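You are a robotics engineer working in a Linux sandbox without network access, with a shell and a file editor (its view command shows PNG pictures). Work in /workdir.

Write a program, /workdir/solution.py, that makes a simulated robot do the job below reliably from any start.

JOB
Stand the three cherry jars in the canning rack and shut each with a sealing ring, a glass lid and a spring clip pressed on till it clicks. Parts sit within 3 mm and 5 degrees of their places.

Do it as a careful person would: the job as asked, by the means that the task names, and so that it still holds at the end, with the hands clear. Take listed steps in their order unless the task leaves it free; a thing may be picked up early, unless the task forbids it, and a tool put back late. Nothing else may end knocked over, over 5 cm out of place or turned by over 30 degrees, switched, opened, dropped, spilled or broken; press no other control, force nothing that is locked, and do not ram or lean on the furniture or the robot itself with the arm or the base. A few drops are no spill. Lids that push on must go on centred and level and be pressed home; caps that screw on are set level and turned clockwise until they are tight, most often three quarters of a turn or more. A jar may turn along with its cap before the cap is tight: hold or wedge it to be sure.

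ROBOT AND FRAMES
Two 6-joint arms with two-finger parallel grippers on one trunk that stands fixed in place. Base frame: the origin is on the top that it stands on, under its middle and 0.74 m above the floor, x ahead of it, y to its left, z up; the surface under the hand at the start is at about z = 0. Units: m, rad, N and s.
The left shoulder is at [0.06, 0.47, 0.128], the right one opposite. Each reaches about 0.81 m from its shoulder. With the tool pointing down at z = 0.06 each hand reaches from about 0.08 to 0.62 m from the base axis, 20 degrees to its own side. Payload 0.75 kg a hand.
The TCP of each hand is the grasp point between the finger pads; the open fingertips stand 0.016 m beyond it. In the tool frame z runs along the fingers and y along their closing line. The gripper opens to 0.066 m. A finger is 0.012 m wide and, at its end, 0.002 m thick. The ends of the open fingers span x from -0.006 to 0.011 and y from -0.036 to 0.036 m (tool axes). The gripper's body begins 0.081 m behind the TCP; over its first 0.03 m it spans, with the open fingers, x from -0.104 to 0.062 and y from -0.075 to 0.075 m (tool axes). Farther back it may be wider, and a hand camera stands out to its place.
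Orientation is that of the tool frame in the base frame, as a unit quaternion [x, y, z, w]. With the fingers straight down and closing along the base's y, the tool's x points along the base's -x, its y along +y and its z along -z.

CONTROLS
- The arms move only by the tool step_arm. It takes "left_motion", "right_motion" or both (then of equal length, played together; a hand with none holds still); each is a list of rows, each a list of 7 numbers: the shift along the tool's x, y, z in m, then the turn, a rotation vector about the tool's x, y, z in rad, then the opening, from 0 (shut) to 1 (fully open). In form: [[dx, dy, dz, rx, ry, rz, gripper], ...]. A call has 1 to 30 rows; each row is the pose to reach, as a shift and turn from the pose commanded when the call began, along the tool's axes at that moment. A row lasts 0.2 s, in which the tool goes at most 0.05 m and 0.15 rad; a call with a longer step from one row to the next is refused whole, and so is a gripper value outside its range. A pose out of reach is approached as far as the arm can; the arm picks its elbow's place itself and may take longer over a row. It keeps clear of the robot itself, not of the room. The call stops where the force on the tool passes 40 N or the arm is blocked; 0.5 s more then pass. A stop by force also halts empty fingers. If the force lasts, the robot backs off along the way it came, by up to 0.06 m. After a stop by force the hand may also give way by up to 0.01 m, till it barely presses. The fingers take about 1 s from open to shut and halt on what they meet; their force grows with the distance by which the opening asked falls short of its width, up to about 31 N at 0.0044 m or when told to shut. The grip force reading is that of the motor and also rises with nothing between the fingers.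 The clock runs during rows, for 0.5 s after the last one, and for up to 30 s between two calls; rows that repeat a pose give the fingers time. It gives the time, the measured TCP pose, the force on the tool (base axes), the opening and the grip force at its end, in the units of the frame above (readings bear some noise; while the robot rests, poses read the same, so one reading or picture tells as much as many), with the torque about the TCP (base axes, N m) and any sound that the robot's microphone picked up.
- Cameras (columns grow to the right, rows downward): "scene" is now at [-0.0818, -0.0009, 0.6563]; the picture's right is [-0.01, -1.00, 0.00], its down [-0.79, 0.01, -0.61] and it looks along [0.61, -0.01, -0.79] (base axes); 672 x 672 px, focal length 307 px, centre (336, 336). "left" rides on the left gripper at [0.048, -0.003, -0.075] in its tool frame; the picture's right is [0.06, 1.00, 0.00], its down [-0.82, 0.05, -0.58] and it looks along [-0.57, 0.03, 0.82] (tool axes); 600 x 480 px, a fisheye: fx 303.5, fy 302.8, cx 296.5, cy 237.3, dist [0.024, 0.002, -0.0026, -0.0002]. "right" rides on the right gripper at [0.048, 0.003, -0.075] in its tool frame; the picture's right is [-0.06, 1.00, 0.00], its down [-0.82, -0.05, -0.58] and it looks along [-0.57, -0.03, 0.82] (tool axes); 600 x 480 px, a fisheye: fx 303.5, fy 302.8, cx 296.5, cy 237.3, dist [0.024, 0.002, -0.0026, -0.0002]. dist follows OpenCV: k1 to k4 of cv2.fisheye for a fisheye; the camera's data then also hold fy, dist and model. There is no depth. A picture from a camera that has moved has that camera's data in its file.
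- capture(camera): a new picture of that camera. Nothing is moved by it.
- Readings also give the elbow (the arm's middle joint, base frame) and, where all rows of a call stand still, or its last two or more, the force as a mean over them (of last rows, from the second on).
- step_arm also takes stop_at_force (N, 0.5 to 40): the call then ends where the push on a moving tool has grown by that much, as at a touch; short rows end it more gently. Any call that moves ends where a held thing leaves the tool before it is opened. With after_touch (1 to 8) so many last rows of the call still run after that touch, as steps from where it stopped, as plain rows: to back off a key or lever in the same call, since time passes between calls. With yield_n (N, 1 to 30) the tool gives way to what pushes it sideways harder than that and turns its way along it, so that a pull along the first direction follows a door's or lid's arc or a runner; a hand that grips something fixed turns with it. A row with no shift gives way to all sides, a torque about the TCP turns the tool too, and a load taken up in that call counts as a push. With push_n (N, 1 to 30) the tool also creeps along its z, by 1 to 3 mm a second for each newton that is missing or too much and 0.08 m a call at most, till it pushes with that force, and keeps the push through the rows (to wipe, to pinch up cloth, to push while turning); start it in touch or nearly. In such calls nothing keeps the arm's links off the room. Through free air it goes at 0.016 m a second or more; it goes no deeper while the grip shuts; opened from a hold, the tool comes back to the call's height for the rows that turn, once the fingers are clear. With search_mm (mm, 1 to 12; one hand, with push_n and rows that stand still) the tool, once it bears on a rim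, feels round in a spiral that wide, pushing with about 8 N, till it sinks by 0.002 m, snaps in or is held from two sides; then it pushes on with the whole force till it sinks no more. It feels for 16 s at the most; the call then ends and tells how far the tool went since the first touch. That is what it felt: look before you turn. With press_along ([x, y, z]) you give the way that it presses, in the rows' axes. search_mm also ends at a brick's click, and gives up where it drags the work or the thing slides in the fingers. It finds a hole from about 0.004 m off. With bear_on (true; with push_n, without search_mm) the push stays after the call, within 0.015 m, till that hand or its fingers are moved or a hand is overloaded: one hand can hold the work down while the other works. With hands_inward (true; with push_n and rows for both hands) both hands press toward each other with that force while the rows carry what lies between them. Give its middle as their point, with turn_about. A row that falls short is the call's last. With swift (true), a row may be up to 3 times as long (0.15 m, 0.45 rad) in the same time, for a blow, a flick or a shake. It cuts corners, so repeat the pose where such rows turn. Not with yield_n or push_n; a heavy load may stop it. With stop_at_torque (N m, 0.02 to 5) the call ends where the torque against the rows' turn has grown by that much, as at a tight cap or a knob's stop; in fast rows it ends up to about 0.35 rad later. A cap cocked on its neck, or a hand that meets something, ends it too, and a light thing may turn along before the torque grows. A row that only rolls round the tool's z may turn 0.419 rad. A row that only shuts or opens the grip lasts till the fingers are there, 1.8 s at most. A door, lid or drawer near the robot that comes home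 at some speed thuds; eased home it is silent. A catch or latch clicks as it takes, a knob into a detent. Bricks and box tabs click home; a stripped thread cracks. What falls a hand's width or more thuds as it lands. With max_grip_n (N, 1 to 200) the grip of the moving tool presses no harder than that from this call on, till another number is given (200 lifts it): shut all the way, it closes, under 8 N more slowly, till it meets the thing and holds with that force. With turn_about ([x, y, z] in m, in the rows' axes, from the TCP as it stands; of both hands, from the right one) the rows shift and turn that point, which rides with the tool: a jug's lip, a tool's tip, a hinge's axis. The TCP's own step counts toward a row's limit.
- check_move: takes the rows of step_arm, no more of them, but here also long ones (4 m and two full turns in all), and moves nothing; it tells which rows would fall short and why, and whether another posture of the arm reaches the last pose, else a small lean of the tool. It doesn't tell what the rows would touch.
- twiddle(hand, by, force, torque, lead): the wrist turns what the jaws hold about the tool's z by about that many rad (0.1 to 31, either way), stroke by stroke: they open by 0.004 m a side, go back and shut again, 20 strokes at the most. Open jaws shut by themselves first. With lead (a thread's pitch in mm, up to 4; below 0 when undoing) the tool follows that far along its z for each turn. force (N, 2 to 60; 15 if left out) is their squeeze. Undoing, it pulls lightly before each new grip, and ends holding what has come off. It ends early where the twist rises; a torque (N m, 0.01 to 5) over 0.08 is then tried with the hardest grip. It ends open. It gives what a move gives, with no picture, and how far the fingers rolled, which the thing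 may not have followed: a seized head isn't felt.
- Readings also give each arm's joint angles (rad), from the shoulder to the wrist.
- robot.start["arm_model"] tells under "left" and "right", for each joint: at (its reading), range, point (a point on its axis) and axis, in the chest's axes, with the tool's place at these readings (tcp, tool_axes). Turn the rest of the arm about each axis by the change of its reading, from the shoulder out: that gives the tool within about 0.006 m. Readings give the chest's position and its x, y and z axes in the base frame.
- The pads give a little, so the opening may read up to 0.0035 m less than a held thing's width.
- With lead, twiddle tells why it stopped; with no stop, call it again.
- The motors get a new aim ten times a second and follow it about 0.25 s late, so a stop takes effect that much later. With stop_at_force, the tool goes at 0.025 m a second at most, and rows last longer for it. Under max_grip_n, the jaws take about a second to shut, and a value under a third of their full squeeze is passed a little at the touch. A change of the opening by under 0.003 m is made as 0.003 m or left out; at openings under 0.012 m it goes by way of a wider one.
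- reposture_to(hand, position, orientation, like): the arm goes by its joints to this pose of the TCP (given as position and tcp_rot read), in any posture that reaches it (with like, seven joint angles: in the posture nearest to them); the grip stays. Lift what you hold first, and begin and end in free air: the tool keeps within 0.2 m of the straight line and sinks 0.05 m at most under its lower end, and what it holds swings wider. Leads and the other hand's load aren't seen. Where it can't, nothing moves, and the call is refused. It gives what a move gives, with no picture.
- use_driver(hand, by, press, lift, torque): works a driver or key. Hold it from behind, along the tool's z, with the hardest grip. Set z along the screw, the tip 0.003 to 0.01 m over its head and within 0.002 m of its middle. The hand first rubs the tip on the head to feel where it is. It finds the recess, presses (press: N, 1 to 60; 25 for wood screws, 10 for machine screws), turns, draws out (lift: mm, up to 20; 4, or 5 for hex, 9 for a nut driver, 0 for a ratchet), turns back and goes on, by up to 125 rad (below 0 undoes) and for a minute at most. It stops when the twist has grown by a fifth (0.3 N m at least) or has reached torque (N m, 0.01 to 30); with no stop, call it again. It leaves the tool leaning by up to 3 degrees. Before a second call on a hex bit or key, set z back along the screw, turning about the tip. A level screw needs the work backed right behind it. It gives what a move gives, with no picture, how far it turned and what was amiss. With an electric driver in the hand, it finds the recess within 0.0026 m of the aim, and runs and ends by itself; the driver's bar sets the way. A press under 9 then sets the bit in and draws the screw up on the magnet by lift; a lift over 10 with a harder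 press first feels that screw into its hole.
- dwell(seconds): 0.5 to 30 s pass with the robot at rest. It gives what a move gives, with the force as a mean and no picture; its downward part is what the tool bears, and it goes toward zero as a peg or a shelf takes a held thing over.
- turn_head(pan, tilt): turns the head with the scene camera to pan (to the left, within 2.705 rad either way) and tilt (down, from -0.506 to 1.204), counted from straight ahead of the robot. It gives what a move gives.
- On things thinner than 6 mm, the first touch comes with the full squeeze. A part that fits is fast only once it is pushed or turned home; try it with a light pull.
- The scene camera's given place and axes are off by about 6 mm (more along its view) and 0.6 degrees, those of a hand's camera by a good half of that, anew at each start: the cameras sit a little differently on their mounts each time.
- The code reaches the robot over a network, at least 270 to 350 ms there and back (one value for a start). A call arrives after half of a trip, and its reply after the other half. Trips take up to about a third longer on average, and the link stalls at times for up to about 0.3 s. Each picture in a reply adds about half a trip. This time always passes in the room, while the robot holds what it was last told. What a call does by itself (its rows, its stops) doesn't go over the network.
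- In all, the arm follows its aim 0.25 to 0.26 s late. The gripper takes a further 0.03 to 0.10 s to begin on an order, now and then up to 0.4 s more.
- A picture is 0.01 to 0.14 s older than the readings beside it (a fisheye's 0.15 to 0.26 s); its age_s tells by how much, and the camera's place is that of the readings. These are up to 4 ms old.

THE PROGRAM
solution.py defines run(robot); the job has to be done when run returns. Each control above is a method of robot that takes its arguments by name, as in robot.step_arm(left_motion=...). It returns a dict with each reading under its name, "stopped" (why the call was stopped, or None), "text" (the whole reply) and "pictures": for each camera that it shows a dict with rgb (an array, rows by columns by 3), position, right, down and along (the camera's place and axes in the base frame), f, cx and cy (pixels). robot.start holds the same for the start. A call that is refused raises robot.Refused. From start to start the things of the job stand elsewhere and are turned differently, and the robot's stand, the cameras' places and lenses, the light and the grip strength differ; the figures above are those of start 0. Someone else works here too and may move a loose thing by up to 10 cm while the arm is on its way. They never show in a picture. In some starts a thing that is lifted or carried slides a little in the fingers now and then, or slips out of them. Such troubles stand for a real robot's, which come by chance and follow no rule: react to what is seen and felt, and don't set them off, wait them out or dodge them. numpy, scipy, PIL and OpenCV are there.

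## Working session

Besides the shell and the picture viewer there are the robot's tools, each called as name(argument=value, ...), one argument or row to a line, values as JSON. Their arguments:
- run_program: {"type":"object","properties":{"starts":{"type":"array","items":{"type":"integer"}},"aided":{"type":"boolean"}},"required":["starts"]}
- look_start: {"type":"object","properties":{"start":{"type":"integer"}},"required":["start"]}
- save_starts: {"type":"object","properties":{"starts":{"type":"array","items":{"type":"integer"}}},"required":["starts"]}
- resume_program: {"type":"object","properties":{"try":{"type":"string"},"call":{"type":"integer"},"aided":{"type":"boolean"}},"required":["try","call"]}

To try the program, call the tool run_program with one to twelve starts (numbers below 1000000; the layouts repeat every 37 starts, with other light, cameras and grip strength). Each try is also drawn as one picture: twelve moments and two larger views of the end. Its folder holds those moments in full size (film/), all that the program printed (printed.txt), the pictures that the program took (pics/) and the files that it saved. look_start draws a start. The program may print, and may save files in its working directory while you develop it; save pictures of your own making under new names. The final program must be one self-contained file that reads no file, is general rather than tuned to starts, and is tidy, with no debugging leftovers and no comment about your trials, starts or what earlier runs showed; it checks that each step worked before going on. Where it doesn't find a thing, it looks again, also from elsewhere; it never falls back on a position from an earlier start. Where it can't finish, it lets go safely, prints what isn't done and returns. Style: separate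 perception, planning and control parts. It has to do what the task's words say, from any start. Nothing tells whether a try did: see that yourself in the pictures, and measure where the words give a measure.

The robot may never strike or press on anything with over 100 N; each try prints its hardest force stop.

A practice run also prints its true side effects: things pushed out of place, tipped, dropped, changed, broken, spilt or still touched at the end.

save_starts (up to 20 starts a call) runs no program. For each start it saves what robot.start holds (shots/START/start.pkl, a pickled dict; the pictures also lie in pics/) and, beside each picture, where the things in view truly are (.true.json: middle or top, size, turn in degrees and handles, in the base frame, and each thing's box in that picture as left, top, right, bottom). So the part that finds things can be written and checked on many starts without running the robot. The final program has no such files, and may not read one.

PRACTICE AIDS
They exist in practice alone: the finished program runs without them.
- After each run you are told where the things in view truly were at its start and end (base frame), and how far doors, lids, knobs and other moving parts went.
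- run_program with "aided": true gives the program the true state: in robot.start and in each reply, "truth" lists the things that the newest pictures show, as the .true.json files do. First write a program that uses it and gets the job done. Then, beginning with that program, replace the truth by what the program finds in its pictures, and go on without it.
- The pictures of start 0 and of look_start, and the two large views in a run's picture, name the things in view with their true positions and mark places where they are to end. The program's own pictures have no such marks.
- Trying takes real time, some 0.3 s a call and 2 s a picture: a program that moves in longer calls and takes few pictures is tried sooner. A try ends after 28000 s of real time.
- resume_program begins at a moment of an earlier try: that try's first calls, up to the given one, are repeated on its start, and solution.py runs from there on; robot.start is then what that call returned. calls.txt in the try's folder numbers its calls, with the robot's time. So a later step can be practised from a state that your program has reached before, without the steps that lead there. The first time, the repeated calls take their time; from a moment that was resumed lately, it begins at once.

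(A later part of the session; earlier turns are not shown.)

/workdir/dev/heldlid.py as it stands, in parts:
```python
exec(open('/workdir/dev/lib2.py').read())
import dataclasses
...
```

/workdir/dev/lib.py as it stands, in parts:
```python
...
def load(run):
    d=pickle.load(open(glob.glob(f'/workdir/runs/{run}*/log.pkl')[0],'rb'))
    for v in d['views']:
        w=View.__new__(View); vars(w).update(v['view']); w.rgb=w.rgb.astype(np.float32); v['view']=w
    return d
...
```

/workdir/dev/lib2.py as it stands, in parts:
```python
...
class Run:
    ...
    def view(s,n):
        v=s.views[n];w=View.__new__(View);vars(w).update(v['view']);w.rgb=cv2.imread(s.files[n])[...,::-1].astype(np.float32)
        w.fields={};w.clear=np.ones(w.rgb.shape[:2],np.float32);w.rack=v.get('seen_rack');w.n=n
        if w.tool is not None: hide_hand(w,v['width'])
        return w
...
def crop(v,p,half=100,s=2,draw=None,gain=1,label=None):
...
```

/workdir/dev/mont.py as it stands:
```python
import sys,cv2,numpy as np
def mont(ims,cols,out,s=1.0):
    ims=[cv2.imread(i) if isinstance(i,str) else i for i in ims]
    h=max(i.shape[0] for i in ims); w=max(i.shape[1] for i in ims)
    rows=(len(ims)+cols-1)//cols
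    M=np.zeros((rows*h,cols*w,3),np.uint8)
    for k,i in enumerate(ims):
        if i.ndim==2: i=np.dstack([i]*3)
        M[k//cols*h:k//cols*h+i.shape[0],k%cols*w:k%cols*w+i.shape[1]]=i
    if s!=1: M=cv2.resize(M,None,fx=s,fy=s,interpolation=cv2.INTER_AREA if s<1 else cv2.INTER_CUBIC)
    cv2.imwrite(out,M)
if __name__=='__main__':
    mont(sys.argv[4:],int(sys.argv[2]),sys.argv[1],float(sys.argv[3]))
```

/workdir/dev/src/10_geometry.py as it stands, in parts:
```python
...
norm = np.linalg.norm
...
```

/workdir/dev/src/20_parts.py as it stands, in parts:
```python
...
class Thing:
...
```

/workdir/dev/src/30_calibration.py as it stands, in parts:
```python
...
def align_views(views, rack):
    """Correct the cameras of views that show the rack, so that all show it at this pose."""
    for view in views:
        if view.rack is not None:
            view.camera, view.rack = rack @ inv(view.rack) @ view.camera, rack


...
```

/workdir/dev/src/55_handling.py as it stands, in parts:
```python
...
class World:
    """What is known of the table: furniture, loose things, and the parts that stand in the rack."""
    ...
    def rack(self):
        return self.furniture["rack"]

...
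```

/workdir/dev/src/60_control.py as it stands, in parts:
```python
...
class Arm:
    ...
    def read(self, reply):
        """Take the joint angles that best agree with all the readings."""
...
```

run_program(
  starts=[63,64,65,66,67,68,69,70,71,72,73,74],
  aided=true,
)

```text
start 63: the program ran to its end; ended at 793 s after 329 calls; force stops 7, the hardest at 40 N; side effects: none; picture: runs/036_start63/film.png
truly, at the start (base frame, m): canning rack middle [0.348, 0.042, 0.023], turned -87.0 degrees; open cherry jar middle [0.139, 0.052, 0.042], turned -44.0 degrees; sealing ring middle [0.278, -0.155, 0.022], turned -90.0 degrees; glass lid middle [0.471, -0.217, 0.01], turned -104.0 degrees; open cherry jar middle [0.283, 0.371, 0.042], turned 95.0 degrees; sealing ring middle [0.278, -0.245, 0.022], turned -90.0 degrees; glass lid middle [0.366, -0.207, 0.018], turned -94.0 degrees; open cherry jar middle [0.24, 0.488, 0.042], turned -165.0 degrees; sealing ring middle [0.278, -0.335, 0.022], turned -90.0 degrees; glass lid middle [0.057, -0.306, 0.01], turned -65.0 degrees; spring clip middle [0.483, 0.307, 0.007], turned 27.0 degrees; spring clip middle [0.188, 0.319, 0.007], turned 91.0 degrees; spring clip middle [0.406, 0.227, 0.011], turned 21.0 degrees; ring board middle [0.323, -0.245, 0.011], turned -90.0 degrees; leaflet middle [0.625, 0.028, 0.133], turned -92.0 degrees; clip board middle [0.384, 0.364, 0.019], turned -91.0 degrees
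truly, at the end (base frame, m): canning rack middle [0.348, 0.042, 0.023], turned -87.0 degrees; open cherry jar middle [0.139, 0.052, 0.042], turned -44.0 degrees; sealing ring middle [0.278, -0.155, 0.022], turned -90.0 degrees; glass lid middle [0.471, -0.217, 0.01], turned -104.0 degrees; open cherry jar middle [0.411, 0.045, 0.052], turned 72.0 degrees; sealing ring middle [0.278, -0.245, 0.022], turned -90.0 degrees; glass lid middle [0.366, -0.207, 0.018], turned -94.0 degrees; open cherry jar middle [0.339, 0.041, 0.043], turned 85.0 degrees; sealing ring middle [0.278, -0.335, 0.022], turned -90.0 degrees; glass lid middle [0.057, -0.306, 0.01], turned -65.0 degrees; spring clip middle [0.483, 0.307, 0.007], turned 27.0 degrees; spring clip middle [0.188, 0.319, 0.007], turned 91.0 degrees; spring clip middle [0.406, 0.227, 0.011], turned 21.0 degrees; clip board middle [0.384, 0.364, 0.019], turned -91.0 degrees; leaflet middle [0.625, 0.028, 0.133], turned -92.0 degrees; ring board middle [0.323, -0.245, 0.011], turned -90.0 degrees
jar [0.41, 0.045, 0.052] 0
jar [0.339, 0.041, 0.043] 98

start 64: the program ran to its end; ended at 1327 s after 686 calls; force stops 0; side effects: none; picture: runs/036_start64/film.png
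truly, at the start (base frame, m): canning rack middle [0.307, -0.008, 0.023], turned 93.0 degrees; open cherry jar middle [0.485, 0.201, 0.042], turned 56.0 degrees; sealing ring middle [0.273, -0.198, 0.022], turned -91.0 degrees; glass lid middle [0.514, -0.335, 0.01], turned -165.0 degrees; open cherry jar middle [0.246, 0.313, 0.042], turned 72.0 degrees; sealing ring middle [0.272, -0.288, 0.022], turned -91.0 degrees; glass lid middle [0.479, -0.177, 0.01], turned 89.0 degrees; open cherry jar middle [0.146, 0.358, 0.042], turned -53.0 degrees; sealing ring middle [0.27, -0.378, 0.022], turned -91.0 degrees; glass lid middle [0.267, -0.475, 0.01], turned 106.0 degrees; spring clip middle [0.257, 0.194, 0.007], turned -33.0 degrees; spring clip middle [0.335, 0.183, 0.012], turned 100.0 degrees; spring clip middle [0.423, 0.454, 0.013], turned 44.0 degrees; ring board middle [0.317, -0.288, 0.011], turned -91.0 degrees; clip board middle [0.391, 0.306, 0.019], turned -90.0 degrees; leaflet middle [0.648, 0.043, 0.133], turned -86.0 degrees
truly, at the end (base frame, m): canning rack middle [0.307, -0.008, 0.023], turned 93.0 degrees; open cherry jar middle [0.342, -0.059, 0.052], turned 25.0 degrees; sealing ring middle [0.273, -0.198, 0.022], turned -91.0 degrees; glass lid middle [0.514, -0.335, 0.01], turned -165.0 degrees; open cherry jar middle [0.248, 0.257, 0.028], turned 45.0 degrees; sealing ring middle [0.338, -0.061, 0.094], turned 107.0 degrees; glass lid middle [0.479, -0.177, 0.01], turned 89.0 degrees; open cherry jar middle [0.245, -0.011, 0.052], turned -21.0 degrees; sealing ring middle [0.337, -0.061, 0.097], turned 108.0 degrees; glass lid middle [0.267, -0.475, 0.01], turned 106.0 degrees; spring clip middle [0.25, 0.195, 0.007], turned -26.0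 degrees; spring clip middle [0.354, 0.151, 0.012], turned 111.0 degrees; spring clip middle [0.423, 0.454, 0.013], turned 44.0 degrees; ring board middle [0.317, -0.288, 0.011], turned -91.0 degrees; leaflet middle [0.648, 0.043, 0.133], turned -86.0 degrees; clip board middle [0.391, 0.306, 0.019], turned -90.0 degrees
jar [0.248, 0.257, 0.028] 89
ring [0.346, -0.058, 0.094] 0

start 65: the program ran to its end; ended at 910 s after 373 calls; force stops 7, the hardest at 46 N; side effects: none; picture: runs/036_start65/film.png
truly, at the start (base frame, m): canning rack middle [0.313, 0.098, 0.023], turned 12.0 degrees; open cherry jar middle [0.105, 0.276, 0.042], turned 159.0 degrees; sealing ring middle [0.284, -0.151, 0.022], turned -88.0 degrees; glass lid middle [0.166, -0.183, 0.01], turned -27.0 degrees; open cherry jar middle [0.237, 0.482, 0.042], turned -49.0 degrees; sealing ring middle [0.287, -0.241, 0.022], turned -88.0 degrees; glass lid middle [0.399, -0.3, 0.018], turned 12.0 degrees; open cherry jar middle [0.249, 0.308, 0.042], turned 56.0 degrees; sealing ring middle [0.289, -0.331, 0.022], turned -88.0 degrees; glass lid middle [0.139, -0.317, 0.01], turned 114.0 degrees; spring clip middle [0.305, 0.432, 0.011], turned 142.0 degrees; spring clip middle [0.421, 0.379, 0.014], turned 96.0 degrees; spring clip middle [0.463, 0.505, 0.007], turned 93.0 degrees; ring board middle [0.332, -0.24, 0.011], turned -88.0 degrees; leaflet middle [0.62, 0.14, 0.133], turned -81.0 degrees; clip board middle [0.375, 0.423, 0.019], turned -87.0 degrees
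truly, at the end (base frame, m): canning rack middle [0.367, 0.155, 0.023], turned 13.0 degrees; open cherry jar middle [0.105, 0.276, 0.042], turned 159.0 degrees; sealing ring middle [0.284, -0.151, 0.022], turned -88.0 degrees; glass lid middle [0.166, -0.183, 0.01], turned -27.0 degrees; open cherry jar middle [0.426, 0.136, 0.052], turned 166.0 degrees; sealing ring middle [0.287, -0.241, 0.022], turned -88.0 degrees; glass lid middle [0.399, -0.3, 0.018], turned 12.0 degrees; open cherry jar middle [0.161, 0.098, 0.028], turned 126.0 degrees; sealing ring middle [0.289, -0.331, 0.022], turned -88.0 degrees; glass lid middle [0.139, -0.317, 0.01], turned 114.0 degrees; spring clip middle [0.305, 0.432, 0.011], turned 142.0 degrees; spring clip middle [0.421, 0.379, 0.014], turned 96.0 degrees; spring clip middle [0.463, 0.505, 0.007], turned 93.0 degrees; clip board middle [0.375, 0.423, 0.019], turned -87.0 degrees; ring board middle [0.332, -0.24, 0.011], turned -88.0 degrees; leaflet middle [0.62, 0.14, 0.133], turned -81.0 degrees
jar [0.427, 0.136, 0.052] 0
jar [0.161, 0.098, 0.028] 89

start 66: the program ran to its end; ended at 913 s after 441 calls; force stops 0; side effects: pj lid2 is still touched; picture: runs/036_start66/film.png
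truly, at the start (base frame, m): canning rack middle [0.403, -0.094, 0.023], turned -174.0 degrees; open cherry jar middle [0.226, 0.092, 0.042], turned 42.0 degrees; sealing ring middle [0.278, -0.305, 0.022], turned -90.0 degrees; glass lid middle [0.168, -0.357, 0.01], turned -126.0 degrees; open cherry jar middle [0.301, 0.185, 0.042], turned -93.0 degrees; sealing ring middle [0.278, -0.395, 0.022], turned -90.0 degrees; glass lid middle [0.489, -0.365, 0.01], turned -74.0 degrees; open cherry jar middle [0.052, 0.247, 0.042], turned 71.0 degrees; sealing ring middle [0.278, -0.485, 0.022], turned -90.0 degrees; glass lid middle [0.36, -0.515, 0.018], turned 100.0 degrees; spring clip middle [0.167, -0.108, 0.007], turned 78.0 degrees; spring clip middle [0.202, 0.188, 0.007], turned -97.0 degrees; spring clip middle [0.446, 0.105, 0.015], turned -3.0 degrees; ring board middle [0.323, -0.395, 0.011], turned -90.0 degrees; canning pot middle [0.628, 0.36, 0.085], turned -90.0 degrees; clip board middle [0.43, 0.23, 0.019], turned -84.0 degrees
truly, at the end (base frame, m): canning rack middle [0.403, -0.094, 0.023], turned -174.0 degrees; open cherry jar middle [0.41, -0.155, 0.052], turned -2.0 degrees; sealing ring middle [0.385, -0.201, 0.018], turned -81.0 degrees; glass lid middle [0.19, -0.246, 0.01], turned -139.0 degrees; open cherry jar middle [0.245, 0.015, 0.027], turned 108.0 degrees; sealing ring middle [0.414, -0.152, 0.094], turned -55.0 degrees; glass lid middle [0.41, -0.152, 0.121], turned -177.0 degrees; open cherry jar middle [0.143, 0.152, 0.027], turned 33.0 degrees; sealing ring middle [0.478, -0.205, 0.008], turned 179.0 degrees; glass lid middle [0.411, -0.154, 0.096], turned 19.0 degrees; spring clip middle [0.167, -0.108, 0.007],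 turned 78.0 degrees; spring clip middle [0.205, 0.193, 0.007], turned -94.0 degrees; spring clip middle [0.446, 0.105, 0.015], turned -3.0 degrees; leaflet middle [0.672, -0.11, 0.133], turned -90.0 degrees; ring board middle [0.323, -0.395, 0.011], turned -90.0 degrees; clip board middle [0.43, 0.23, 0.019], turned -84.0 degrees
jar [0.245, 0.015, 0.027] 88
jar [0.143, 0.152, 0.027] 88
ring [0.478, -0.205, 0.008] 169
ring [0.385, -0.202, 0.018] 33
lid [0.406, -0.161, 0.103] 20
lid [0.19, -0.246, 0.01] 0

start 67: the program ran to its end; ended at 944 s after 447 calls; force stops 0; side effects: none; picture: runs/036_start67/film.png
truly, at the start (base frame, m): canning rack middle [0.363, 0.049, 0.023], turned -88.0 degrees; open cherry jar middle [0.277, 0.361, 0.042], turned -48.0 degrees; sealing ring middle [0.278, -0.155, 0.022], turned -90.0 degrees; glass lid middle [0.412, -0.168, 0.018], turned -160.0 degrees; open cherry jar middle [0.187, 0.214, 0.042], turned 44.0 degrees; sealing ring middle [0.278, -0.245, 0.022], turned -90.0 degrees; glass lid middle [0.508, -0.279, 0.01], turned 1.0 degrees; open cherry jar middle [0.148, 0.355, 0.042], turned 41.0 degrees; sealing ring middle [0.278, -0.335, 0.022], turned -90.0 degrees; glass lid middle [0.496, -0.412, 0.01], turned 81.0 degrees; spring clip middle [0.453, 0.474, 0.012], turned -153.0 degrees; spring clip middle [0.493, 0.28, 0.007], turned -87.0 degrees; spring clip middle [0.343, 0.49, 0.013], turned 107.0 degrees; ring board middle [0.323, -0.245, 0.011], turned -90.0 degrees; clip board middle [0.411, 0.349, 0.019], turned -82.0 degrees; leaflet middle [0.666, 0.053, 0.133], turned -90.0 degrees
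truly, at the end (base frame, m): canning rack middle [0.363, 0.049, 0.023], turned -88.0 degrees; open cherry jar middle [0.266, 0.222, 0.042], turned -68.0 degrees; sealing ring middle [0.407, -0.012, 0.012], turned -116.0 degrees; glass lid middle [0.525, 0.076, 0.01], turned -111.0 degrees; open cherry jar middle [0.426, 0.05, 0.052], turned 64.0 degrees; sealing ring middle [0.421, 0.047, 0.094], turned 124.0 degrees; glass lid middle [0.48, -0.005, 0.028], turned -149.0 degrees; open cherry jar middle [0.333, -0.005, 0.052], turned -93.0 degrees; sealing ring middle [0.328, -0.007, 0.094], turned 107.0 degrees; glass lid middle [0.425, 0.051, 0.096], turned -113.0 degrees; spring clip middle [0.453, 0.474, 0.012], turned -153.0 degrees; spring clip middle [0.493, 0.28, 0.007], turned -87.0 degrees; spring clip middle [0.343, 0.49, 0.013], turned 107.0 degrees; leaflet middle [0.667, 0.053, 0.133], turned -90.0 degrees; ring board middle [0.322, -0.245, 0.011], turned -90.0 degrees; clip board middle [0.411, 0.349, 0.019], turned -82.0 degrees
jar [0.266, 0.222, 0.042] 0
ring [0.407, -0.012, 0.012] 180
lid [0.445, 0.043, 0.105] 0
lid [0.48, -0.005, 0.028] 90

start 68: the program ran to its end; ended at 941 s after 459 calls; force stops 0; side effects: none; picture: runs/036_start68/film.png
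truly, at the start (base frame, m): canning rack middle [0.385, -0.003, 0.023], turned 1.0 degrees; open cherry jar middle [0.114, 0.175, 0.042], turned 122.0 degrees; sealing ring middle [0.271, -0.199, 0.022], turned -92.0 degrees; glass lid middle [0.58, -0.226, 0.01], turned 132.0 degrees; open cherry jar middle [0.153, 0.325, 0.042], turned -10.0 degrees; sealing ring middle [0.267, -0.289, 0.022], turned -92.0 degrees; glass lid middle [0.415, -0.17, 0.018], turned -173.0 degrees; open cherry jar middle [0.274, 0.427, 0.042], turned 174.0 degrees; sealing ring middle [0.264, -0.378, 0.022], turned -92.0 degrees; glass lid middle [0.482, -0.349, 0.01], turned 43.0 degrees; spring clip middle [0.3, 0.371, 0.007], turned 25.0 degrees; spring clip middle [0.413, 0.364, 0.015], turned -59.0 degrees; spring clip middle [0.356, 0.205, 0.012], turned 117.0 degrees; ring board middle [0.313, -0.29, 0.011], turned -92.0 degrees; clip board middle [0.385, 0.329, 0.019], turned -78.0 degrees; leaflet middle [0.663, 0.054, 0.133], turned -93.0 degrees
truly, at the end (base frame, m): canning rack middle [0.385, -0.003, 0.023], turned 1.0 degrees; open cherry jar middle [0.226, -0.043, 0.028], turned 101.0 degrees; sealing ring middle [0.288, -0.183, 0.018], turned -71.0 degrees; glass lid middle [0.474, -0.162, 0.01], turned 146.0 degrees; open cherry jar middle [0.239, 0.141, 0.027], turned 22.0 degrees; sealing ring middle [0.436, -0.219, 0.007], turned 4.0 degrees; glass lid middle [0.404, -0.178, 0.018], turned -170.0 degrees; open cherry jar middle [0.439, -0.033, 0.052], turned 24.0 degrees; sealing ring middle [0.435, -0.035, 0.094], turned 106.0 degrees; glass lid middle [0.439, -0.034, 0.096], turned -106.0 degrees; spring clip middle [0.3, 0.371, 0.007], turned 25.0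 degrees; spring clip middle [0.413, 0.365, 0.015], turned -59.0 degrees; spring clip middle [0.361, 0.206, 0.013], turned 133.0 degrees; ring board middle [0.313, -0.29, 0.011], turned -92.0 degrees; leaflet middle [0.663, 0.054, 0.133], turned -93.0 degrees; clip board middle [0.386, 0.329, 0.019], turned -78.0 degrees
jar [0.239, 0.141, 0.027] 88
jar [0.226, -0.043, 0.028] 89
ring [0.437, -0.212, 0.017] 30
ring [0.287, -0.183, 0.018] 16
lid [0.439, -0.034, 0.096] 0
lid [0.404, -0.174, 0.018] 0

start 69: the program ran to its end; ended at 1693 s after 813 calls; force stops 0; side effects: none; picture: runs/036_start69/film.png
truly, at the start (base frame, m): canning rack middle [0.329, -0.014, 0.023], turned -83.0 degrees; open cherry jar middle [0.24, 0.182, 0.042], turned -1.0 degrees; sealing ring middle [0.251, -0.238, 0.022], turned -84.0 degrees; glass lid middle [0.477, -0.229, 0.01], turned -121.0 degrees; open cherry jar middle [0.273, 0.444, 0.042], turned -26.0 degrees; sealing ring middle [0.261, -0.327, 0.022], turned -84.0 degrees; glass lid middle [0.365, -0.431, 0.018], turned -63.0 degrees; open cherry jar middle [0.168, 0.337, 0.042], turned 147.0 degrees; sealing ring middle [0.27, -0.417, 0.022], turned -84.0 degrees; glass lid middle [0.579, -0.336, 0.01], turned 107.0 degrees; spring clip middle [0.48, -0.033, 0.007], turned -106.0 degrees; spring clip middle [0.473, 0.225, 0.007], turned -24.0 degrees; spring clip middle [0.308, 0.215, 0.011], turned 82.0 degrees; ring board middle [0.306, -0.323, 0.011], turned -84.0 degrees; leaflet middle [0.661, 0.003, 0.133], turned -91.0 degrees; clip board middle [0.373, 0.323, 0.019], turned -93.0 degrees
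truly, at the end (base frame, m): canning rack middle [0.329, -0.014, 0.023], turned -83.0 degrees; open cherry jar middle [0.305, -0.07, 0.052], turned -25.0 degrees; sealing ring middle [0.309, -0.068, 0.094], turned -66.0 degrees; glass lid middle [0.391, -0.196, 0.018], turned -10.0 degrees; open cherry jar middle [0.391, -0.005, 0.052], turned -94.0 degrees; sealing ring middle [0.311, -0.254, 0.01], turned -79.0 degrees; glass lid middle [0.438, -0.26, 0.01], turned 0.0 degrees; open cherry jar middle [0.217, -0.126, 0.028], turned -66.0 degrees; sealing ring middle [0.338, -0.354, 0.01], turned -80.0 degrees; glass lid middle [0.305, -0.07, 0.096], turned 7.0 degrees; spring clip middle [0.459, -0.112, 0.007], turned 69.0 degrees; spring clip middle [0.122, 0.016, 0.007], turned 30.0 degrees; spring clip middle [0.305, -0.07, 0.1], turned 112.0 degrees; leaflet middle [0.661, 0.003, 0.133], turned -91.0 degrees; ring board middle [0.306, -0.323, 0.011], turned -84.0 degrees; clip board middle [0.374, 0.323, 0.019], turned -93.0 degrees
jar [0.217, -0.126, 0.028] 89
jar [0.391, -0.006, 0.052] 0
ring [0.311, -0.254, 0.01] 0
ring [0.338, -0.354, 0.01] 0
lid [0.579, -0.336, 0.01] 0
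lid [0.438, -0.26, 0.01] 0
clip [0.304, -0.071, 0.1] 0
clip [0.122, 0.016, 0.007] 90
clip [0.459, -0.112, 0.007] 90

start 70: the program ran to its end; ended at 921 s after 452 calls; force stops 0; side effects: pj lid2 is still touched; picture: runs/036_start70/film.png
truly, at the start (base frame, m): canning rack middle [0.243, 0.049, 0.023], turned 11.0 degrees; open cherry jar middle [0.186, 0.271, 0.042], turned -66.0 degrees; sealing ring middle [0.199, -0.147, 0.022], turned -90.0 degrees; glass lid middle [0.336, -0.211, 0.018], turned -89.0 degrees; open cherry jar middle [0.077, 0.269, 0.042], turned 75.0 degrees; sealing ring middle [0.199, -0.237, 0.022], turned -90.0 degrees; glass lid middle [0.431, -0.003, 0.01], turned 25.0 degrees; open cherry jar middle [0.196, 0.52, 0.042], turned -116.0 degrees; sealing ring middle [0.2, -0.327, 0.022], turned -90.0 degrees; glass lid middle [0.316, -0.434, 0.01], turned 2.0 degrees; spring clip middle [0.386, 0.531, 0.007], turned 122.0 degrees; spring clip middle [0.315, 0.523, 0.011], turned 17.0 degrees; spring clip middle [0.282, 0.439, 0.015], turned -82.0 degrees; leaflet middle [0.597, 0.067, 0.133], turned -86.0 degrees; clip board middle [0.33, 0.367, 0.019], turned -84.0 degrees; ring board middle [0.244, -0.237, 0.011], turned -90.0 degrees
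truly, at the end (base frame, m): canning rack middle [0.243, 0.049, 0.023], turned 11.0 degrees; open cherry jar middle [0.174, 0.061, 0.043], turned -46.0 degrees; sealing ring middle [0.306, 0.032, 0.094], turned -52.0 degrees; glass lid middle [0.37, -0.192, 0.01], turned -65.0 degrees; open cherry jar middle [0.302, 0.029, 0.052], turned 144.0 degrees; sealing ring middle [0.32, -0.117, 0.01], turned -69.0 degrees; glass lid middle [0.302, 0.031, 0.119], turned -72.0 degrees; open cherry jar middle [0.406, 0.042, 0.027], turned 121.0 degrees; sealing ring middle [0.427, -0.167, 0.002], turned -132.0 degrees; glass lid middle [0.303, 0.03, 0.096], turned -125.0 degrees; spring clip middle [0.386, 0.531, 0.007], turned 122.0 degrees; spring clip middle [0.315, 0.523, 0.011], turned 17.0 degrees; spring clip middle [0.282, 0.439, 0.015], turned -82.0 degrees; ring board middle [0.244, -0.237, 0.011], turned -90.0 degrees; leaflet middle [0.597, 0.067, 0.133], turned -86.0 degrees; clip board middle [0.33, 0.367, 0.019], turned -84.0 degrees
jar [0.318, 0.04, 0.072] 0
jar [0.406, 0.042, 0.027] 90
ring [0.427, -0.167, 0.002] 0
ring [0.32, -0.117, 0.01] 0
lid [0.37, -0.192, 0.01] 0
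lid [0.302, 0.029, 0.096] 0

start 71: the program ran to its end; ended at 1188 s after 562 calls; force stops 0; side effects: pj lid2 is still touched; picture: runs/036_start71/film.png
truly, at the start (base frame, m): canning rack middle [0.313, -0.003, 0.023], turned -95.0 degrees; open cherry jar middle [0.134, 0.199, 0.042], turned -96.0 degrees; sealing ring middle [0.272, -0.193, 0.022], turned -93.0 degrees; glass lid middle [0.49, -0.33, 0.01], turned -102.0 degrees; open cherry jar middle [0.048, 0.224, 0.042], turned -33.0 degrees; sealing ring middle [0.267, -0.283, 0.022], turned -93.0 degrees; glass lid middle [0.467, -0.184, 0.01], turned 155.0 degrees; open cherry jar middle [0.274, 0.307, 0.042], turned -57.0 degrees; sealing ring middle [0.262, -0.373, 0.022], turned -93.0 degrees; glass lid middle [0.269, -0.507, 0.01], turned 26.0 degrees; spring clip middle [0.215, 0.402, 0.007], turned 17.0 degrees; spring clip middle [0.46, 0.344, 0.011], turned 88.0 degrees; spring clip middle [0.37, 0.418, 0.015], turned -107.0 degrees; ring board middle [0.312, -0.285, 0.011], turned -93.0 degrees; clip board middle [0.413, 0.296, 0.019], turned -81.0 degrees; leaflet middle [0.642, 0.03, 0.133], turned -87.0 degrees
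truly, at the end (base frame, m): canning rack middle [0.313, -0.003, 0.023], turned -95.0 degrees; open cherry jar middle [0.283, 0.036, 0.055], turned -180.0 degrees; sealing ring middle [0.378, -0.004, 0.094], turned -35.0 degrees; glass lid middle [0.366, 0.05, 0.02], turned -127.0 degrees; open cherry jar middle [0.339, -0.056, 0.042], turned 23.0 degrees; sealing ring middle [0.348, -0.2, 0.01], turned -73.0 degrees; glass lid middle [0.375, -0.007, 0.119], turned 177.0 degrees; open cherry jar middle [0.375, -0.008, 0.052], turned -69.0 degrees; sealing ring middle [0.343, -0.36, 0.01], turned -56.0 degrees; glass lid middle [0.376, -0.007, 0.096], turned -23.0 degrees; spring clip middle [0.215, 0.402, 0.007], turned 17.0 degrees; spring clip middle [0.46, 0.344, 0.011], turned 88.0 degrees; spring clip middle [0.37, 0.418, 0.015], turned -107.0 degrees; leaflet middle [0.642, 0.03, 0.133], turned -87.0 degrees; ring board middle [0.312, -0.285, 0.011], turned -93.0 degrees; clip board middle [0.413, 0.296, 0.019], turned -81.0 degrees
jar [0.274, 0.307, 0.042] 0
ring [0.348, -0.2, 0.01] 0
ring [0.343, -0.36, 0.01] 0
lid [0.387, -0.023, 0.105] 0
lid [0.368, 0.006, 0.112] 30

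start 72: the program ran to its end; ended at 896 s after 441 calls; force stops 0; side effects: none; picture: runs/036_start72/film.png
truly, at the start (base frame, m): canning rack middle [0.324, 0.039, 0.023], turned -88.0 degrees; open cherry jar middle [0.265, 0.411, 0.042], turned -71.0 degrees; sealing ring middle [0.225, -0.173, 0.022], turned -82.0 degrees; glass lid middle [0.348, -0.235, 0.018], turned 28.0 degrees; open cherry jar middle [0.132, 0.309, 0.042], turned -61.0 degrees; sealing ring middle [0.238, -0.262, 0.022], turned -82.0 degrees; glass lid middle [0.489, -0.168, 0.01], turned -178.0 degrees; open cherry jar middle [0.221, 0.541, 0.042], turned 91.0 degrees; sealing ring middle [0.251, -0.351, 0.022], turned -82.0 degrees; glass lid middle [0.377, -0.344, 0.018], turned 51.0 degrees; spring clip middle [0.49, 0.162, 0.007], turned 110.0 degrees; spring clip middle [0.402, 0.227, 0.015], turned 8.0 degrees; spring clip middle [0.434, 0.492, 0.011], turned -171.0 degrees; ring board middle [0.283, -0.256, 0.011], turned -82.0 degrees; clip board middle [0.388, 0.345, 0.019], turned -90.0 degrees; leaflet middle [0.654, 0.031, 0.133], turned -91.0 degrees
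truly, at the end (base frame, m): canning rack middle [0.325, 0.039, 0.023], turned -88.0 degrees; open cherry jar middle [0.028, 0.314, 0.027], turned 133.0 degrees; sealing ring middle [0.233, -0.068, 0.007], turned -62.0 degrees; glass lid middle [0.348, -0.235, 0.018], turned 28.0 degrees; open cherry jar middle [0.296, -0.017, 0.052], turned -75.0 degrees; sealing ring middle [0.3, -0.015, 0.094], turned -58.0 degrees; glass lid middle [0.427, -0.095, 0.01], turned -102.0 degrees; open cherry jar middle [0.191, 0.395, 0.042], turned 65.0 degrees; sealing ring middle [0.289, -0.31, 0.01], turned -78.0 degrees; glass lid middle [0.402, -0.311, 0.016], turned 72.0 degrees; spring clip middle [0.49, 0.162, 0.007], turned 110.0 degrees; spring clip middle [0.402, 0.227, 0.015], turned 8.0 degrees; spring clip middle [0.434, 0.492, 0.011], turned -171.0 degrees; ring board middle [0.283, -0.256, 0.011], turned -82.0 degrees; clip board middle [0.388, 0.345, 0.019], turned -90.0 degrees; leaflet middle [0.654, 0.031, 0.133], turned -91.0 degrees
jar [0.191, 0.395, 0.042] 0
jar [0.028, 0.314, 0.027] 88
ring [0.233, -0.068, 0.007] 10
ring [0.289, -0.31, 0.01] 0
lid [0.402, -0.311, 0.016] 26
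lid [0.427, -0.095, 0.01] 0

start 73: the program ran to its end; ended at 939 s after 433 calls; force stops 0; side effects: pj lid2 is still touched; pj lid1 does not stay where it was left; picture: runs/036_start73/film.png
truly, at the start (base frame, m): canning rack middle [0.316, 0.097, 0.023], turned -93.0 degrees; open cherry jar middle [0.131, 0.05, 0.042], turned -44.0 degrees; sealing ring middle [0.19, -0.091, 0.022], turned -89.0 degrees; glass lid middle [0.277, -0.398, 0.01], turned 66.0 degrees; open cherry jar middle [0.104, 0.234, 0.042], turned -7.0 degrees; sealing ring middle [0.191, -0.181, 0.022], turned -89.0 degrees; glass lid middle [0.415, -0.131, 0.01], turned 180.0 degrees; open cherry jar middle [0.226, 0.441, 0.042], turned 28.0 degrees; sealing ring middle [0.193, -0.271, 0.022], turned -89.0 degrees; glass lid middle [0.276, -0.162, 0.018], turned -4.0 degrees; spring clip middle [0.403, 0.488, 0.007], turned -57.0 degrees; spring clip middle [0.297, 0.536, 0.011], turned 20.0 degrees; spring clip middle [0.305, 0.349, 0.016], turned -78.0 degrees; ring board middle [0.237, -0.18, 0.011], turned -89.0 degrees; leaflet middle [0.586, 0.106, 0.133], turned -88.0 degrees; clip board middle [0.343, 0.385, 0.019], turned -86.0 degrees
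truly, at the end (base frame, m): canning rack middle [0.316, 0.096, 0.023], turned -93.0 degrees; open cherry jar middle [0.288, 0.15, 0.053], turned 9.0 degrees; sealing ring middle [0.223, 0.155, 0.012], turned -153.0 degrees; glass lid middle [0.305, 0.131, 0.109], turned -165.0 degrees; open cherry jar middle [0.377, 0.094, 0.052], turned 16.0 degrees; sealing ring middle [0.288, 0.144, 0.094], turned 169.0 degrees; glass lid middle [0.281, 0.158, 0.119], turned 102.0 degrees; open cherry jar middle [0.283, 0.044, 0.052], turned -38.0 degrees; sealing ring middle [0.313, 0.1, 0.021], turned 69.0 degrees; glass lid middle [0.235, 0.093, 0.02], turned 122.0 degrees; spring clip middle [0.403, 0.488, 0.007], turned -57.0 degrees; spring clip middle [0.297, 0.536, 0.011], turned 20.0 degrees; spring clip middle [0.305, 0.349, 0.016], turned -78.0 degrees; clip board middle [0.343, 0.385, 0.019], turned -86.0 degrees; leaflet middle [0.586, 0.106, 0.133], turned -88.0 degrees; ring board middle [0.237, -0.18, 0.011], turned -89.0 degrees
ring [0.222, 0.159, 0.011] 18
lid [0.235, 0.093, 0.02] 180
lid [0.304, 0.137, 0.105] 0

start 74: the program ran to its end; ended at 1560 s after 705 calls; force stops 1, the hardest at 48 N; side effects: none; picture: runs/036_start74/film.png
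truly, at the start (base frame, m): canning rack middle [0.379, 0.043, 0.023], turned -82.0 degrees; open cherry jar middle [0.161, 0.165, 0.042], turned 170.0 degrees; sealing ring middle [0.348, -0.159, 0.022], turned -89.0 degrees; glass lid middle [0.198, -0.282, 0.01], turned 170.0 degrees; open cherry jar middle [0.147, 0.328, 0.042], turned 149.0 degrees; sealing ring middle [0.35, -0.249, 0.022], turned -89.0 degrees; glass lid middle [0.216, -0.439, 0.01], turned -70.0 degrees; open cherry jar middle [0.295, 0.379, 0.042], turned -119.0 degrees; sealing ring middle [0.352, -0.339, 0.022], turned -89.0 degrees; glass lid middle [0.561, -0.272, 0.01], turned -164.0 degrees; spring clip middle [0.401, 0.525, 0.007], turned 107.0 degrees; spring clip middle [0.323, 0.215, 0.012], turned 167.0 degrees; spring clip middle [0.318, 0.49, 0.011], turned -45.0 degrees; ring board middle [0.395, -0.247, 0.011], turned -89.0 degrees; clip board middle [0.388, 0.345, 0.019], turned -90.0 degrees; leaflet middle [0.652, 0.021, 0.133], turned -94.0 degrees
truly, at the end (base frame, m): canning rack middle [0.395, 0.026, 0.023], turned -77.0 degrees; open cherry jar middle [0.455, 0.04, 0.052], turned -148.0 degrees; sealing ring middle [0.452, 0.037, 0.094], turned 134.0 degrees; glass lid middle [0.456, 0.04, 0.096], turned 69.0 degrees; open cherry jar middle [0.376, -0.033, 0.052], turned 142.0 degrees; sealing ring middle [0.489, -0.035, 0.024], turned 42.0 degrees; glass lid middle [0.27, -0.292, 0.01], turned -112.0 degrees; open cherry jar middle [0.314, 0.161, 0.027], turned -147.0 degrees; sealing ring middle [0.371, -0.035, 0.094], turned 118.0 degrees; glass lid middle [0.522, -0.059, 0.01], turned -171.0 degrees; spring clip middle [0.093, 0.332, 0.007], turned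 145.0 degrees; spring clip middle [0.455, 0.04, 0.1], turned -51.0 degrees; spring clip middle [0.143, 0.256, 0.007], turned -118.0 degrees; clip board middle [0.388, 0.345, 0.019], turned -90.0 degrees; ring board middle [0.393, -0.249, 0.011], turned -89.0 degrees
jar [0.278, 0.171, 0.027] 88
ring [0.445, -0.01, 0.028] 38
lid [0.522, -0.059, 0.01] 0
lid [0.27, -0.292, 0.01] 0
clip [0.318, 0.49, 0.011] 99
clip [0.441, 0.052, 0.1] 0
clip [0.143, 0.256, 0.007] 90
```

```bash
cd /workdir; cat > dev/drops.py <<'E'
exec(open('/workdir/dev/lib2.py').read())
DROPS=[]
for d in sorted(glob.glob('/workdir/runs/036_start*')):
    R=Run(d)
    for rec in pickle.load(open(d+'/drops.pkl','rb')):
        if 'truth' not in rec or len(rec['close'])<3: continue
        W=World();W.furniture,loose,W.stacks=rec['world'];W.loose=[Thing(*t) for t in loose]
        rk=[t for w in R.views.values() for t in w['truth'] if t['name']=='canning rack' and w['n']<=rec['close'][-1]][-1]
        g=(W.rack[:3,3]-rk['centre'])*[1,1,0];t=rec['truth']
        C=[u for n in rec['close'] for u in R.views[n]['truth'] if u['name']==t['name'] and norm(np.subtract(u['centre'],t['centre']))<.03]
        t=C[-1] if C else t
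        rec.update(R=R,W=W,truth=t,c=np.array(t['centre'])+g,name='%s %d %s'%(d[-2:],rec['n'],rec['kind']));DROPS.append(rec)
def views_of(rec,key):
    V=[rec['R'].view(n) for n in rec[key]];align_views(V,rec['W'].rack);return V
E
cat > /tmp/a.py <<'E'
exec(open('/workdir/dev/drops.py').read())
ims=[]
print(len(DROPS),[(r['kind'][0],int(norm((r['c']-r['tip'])[:2])*1e3)) for r in DROPS])
for r in DROPS:
    t=r['truth']
    if r['kind']=='jar' and t['tilt'] in(88,89,90) and len(ims)>2 and t['centre'][2]<.03: continue
    if t['tilt']>3 or r['c'][2]>.06:
        ims.append(crop(views_of(r,'close')[1],r['c'],100,1,label=r['name']+' %d'%t['tilt']))
mont(ims,6,'v/a.png')
E
python3 /tmp/a.py
```

```text
58 [('j', 1), ('j', 118), ('j', 118), ('r', 28), ('j', 2), ('j', 77), ('j', 38), ('j', 119), ('r', 72), ('r', 75), ('l', 8), ('l', 9), ('j', 56), ('r', 32), ('l', 21), ('l', 78), ('j', 160), ('j', 107), ('r', 48), ('r', 42), ('l', 0), ('l', 114), ('j', 101), ('j', 0), ('r', 44), ('r', 82), ('l', 186), ('l', 117), ('c', 3), ('c', 58), ('c', 22), ('j', 13), ('j', 219), ('r', 41), ('r', 84), ('l', 15), ('l', 1), ('j', 283), ('r', 80), ('r', 60), ('l', 21), ('l', 11), ('j', 7), ('j', 348), ('r', 86), ('r', 81), ('l', 23), ('l', 28), ('r', 82), ('l', 72), ('l', 22), ('j', 103), ('r', 32), ('l', 137), ('l', 66), ('c', 323), ('c', 2), ('c', 128)]
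```

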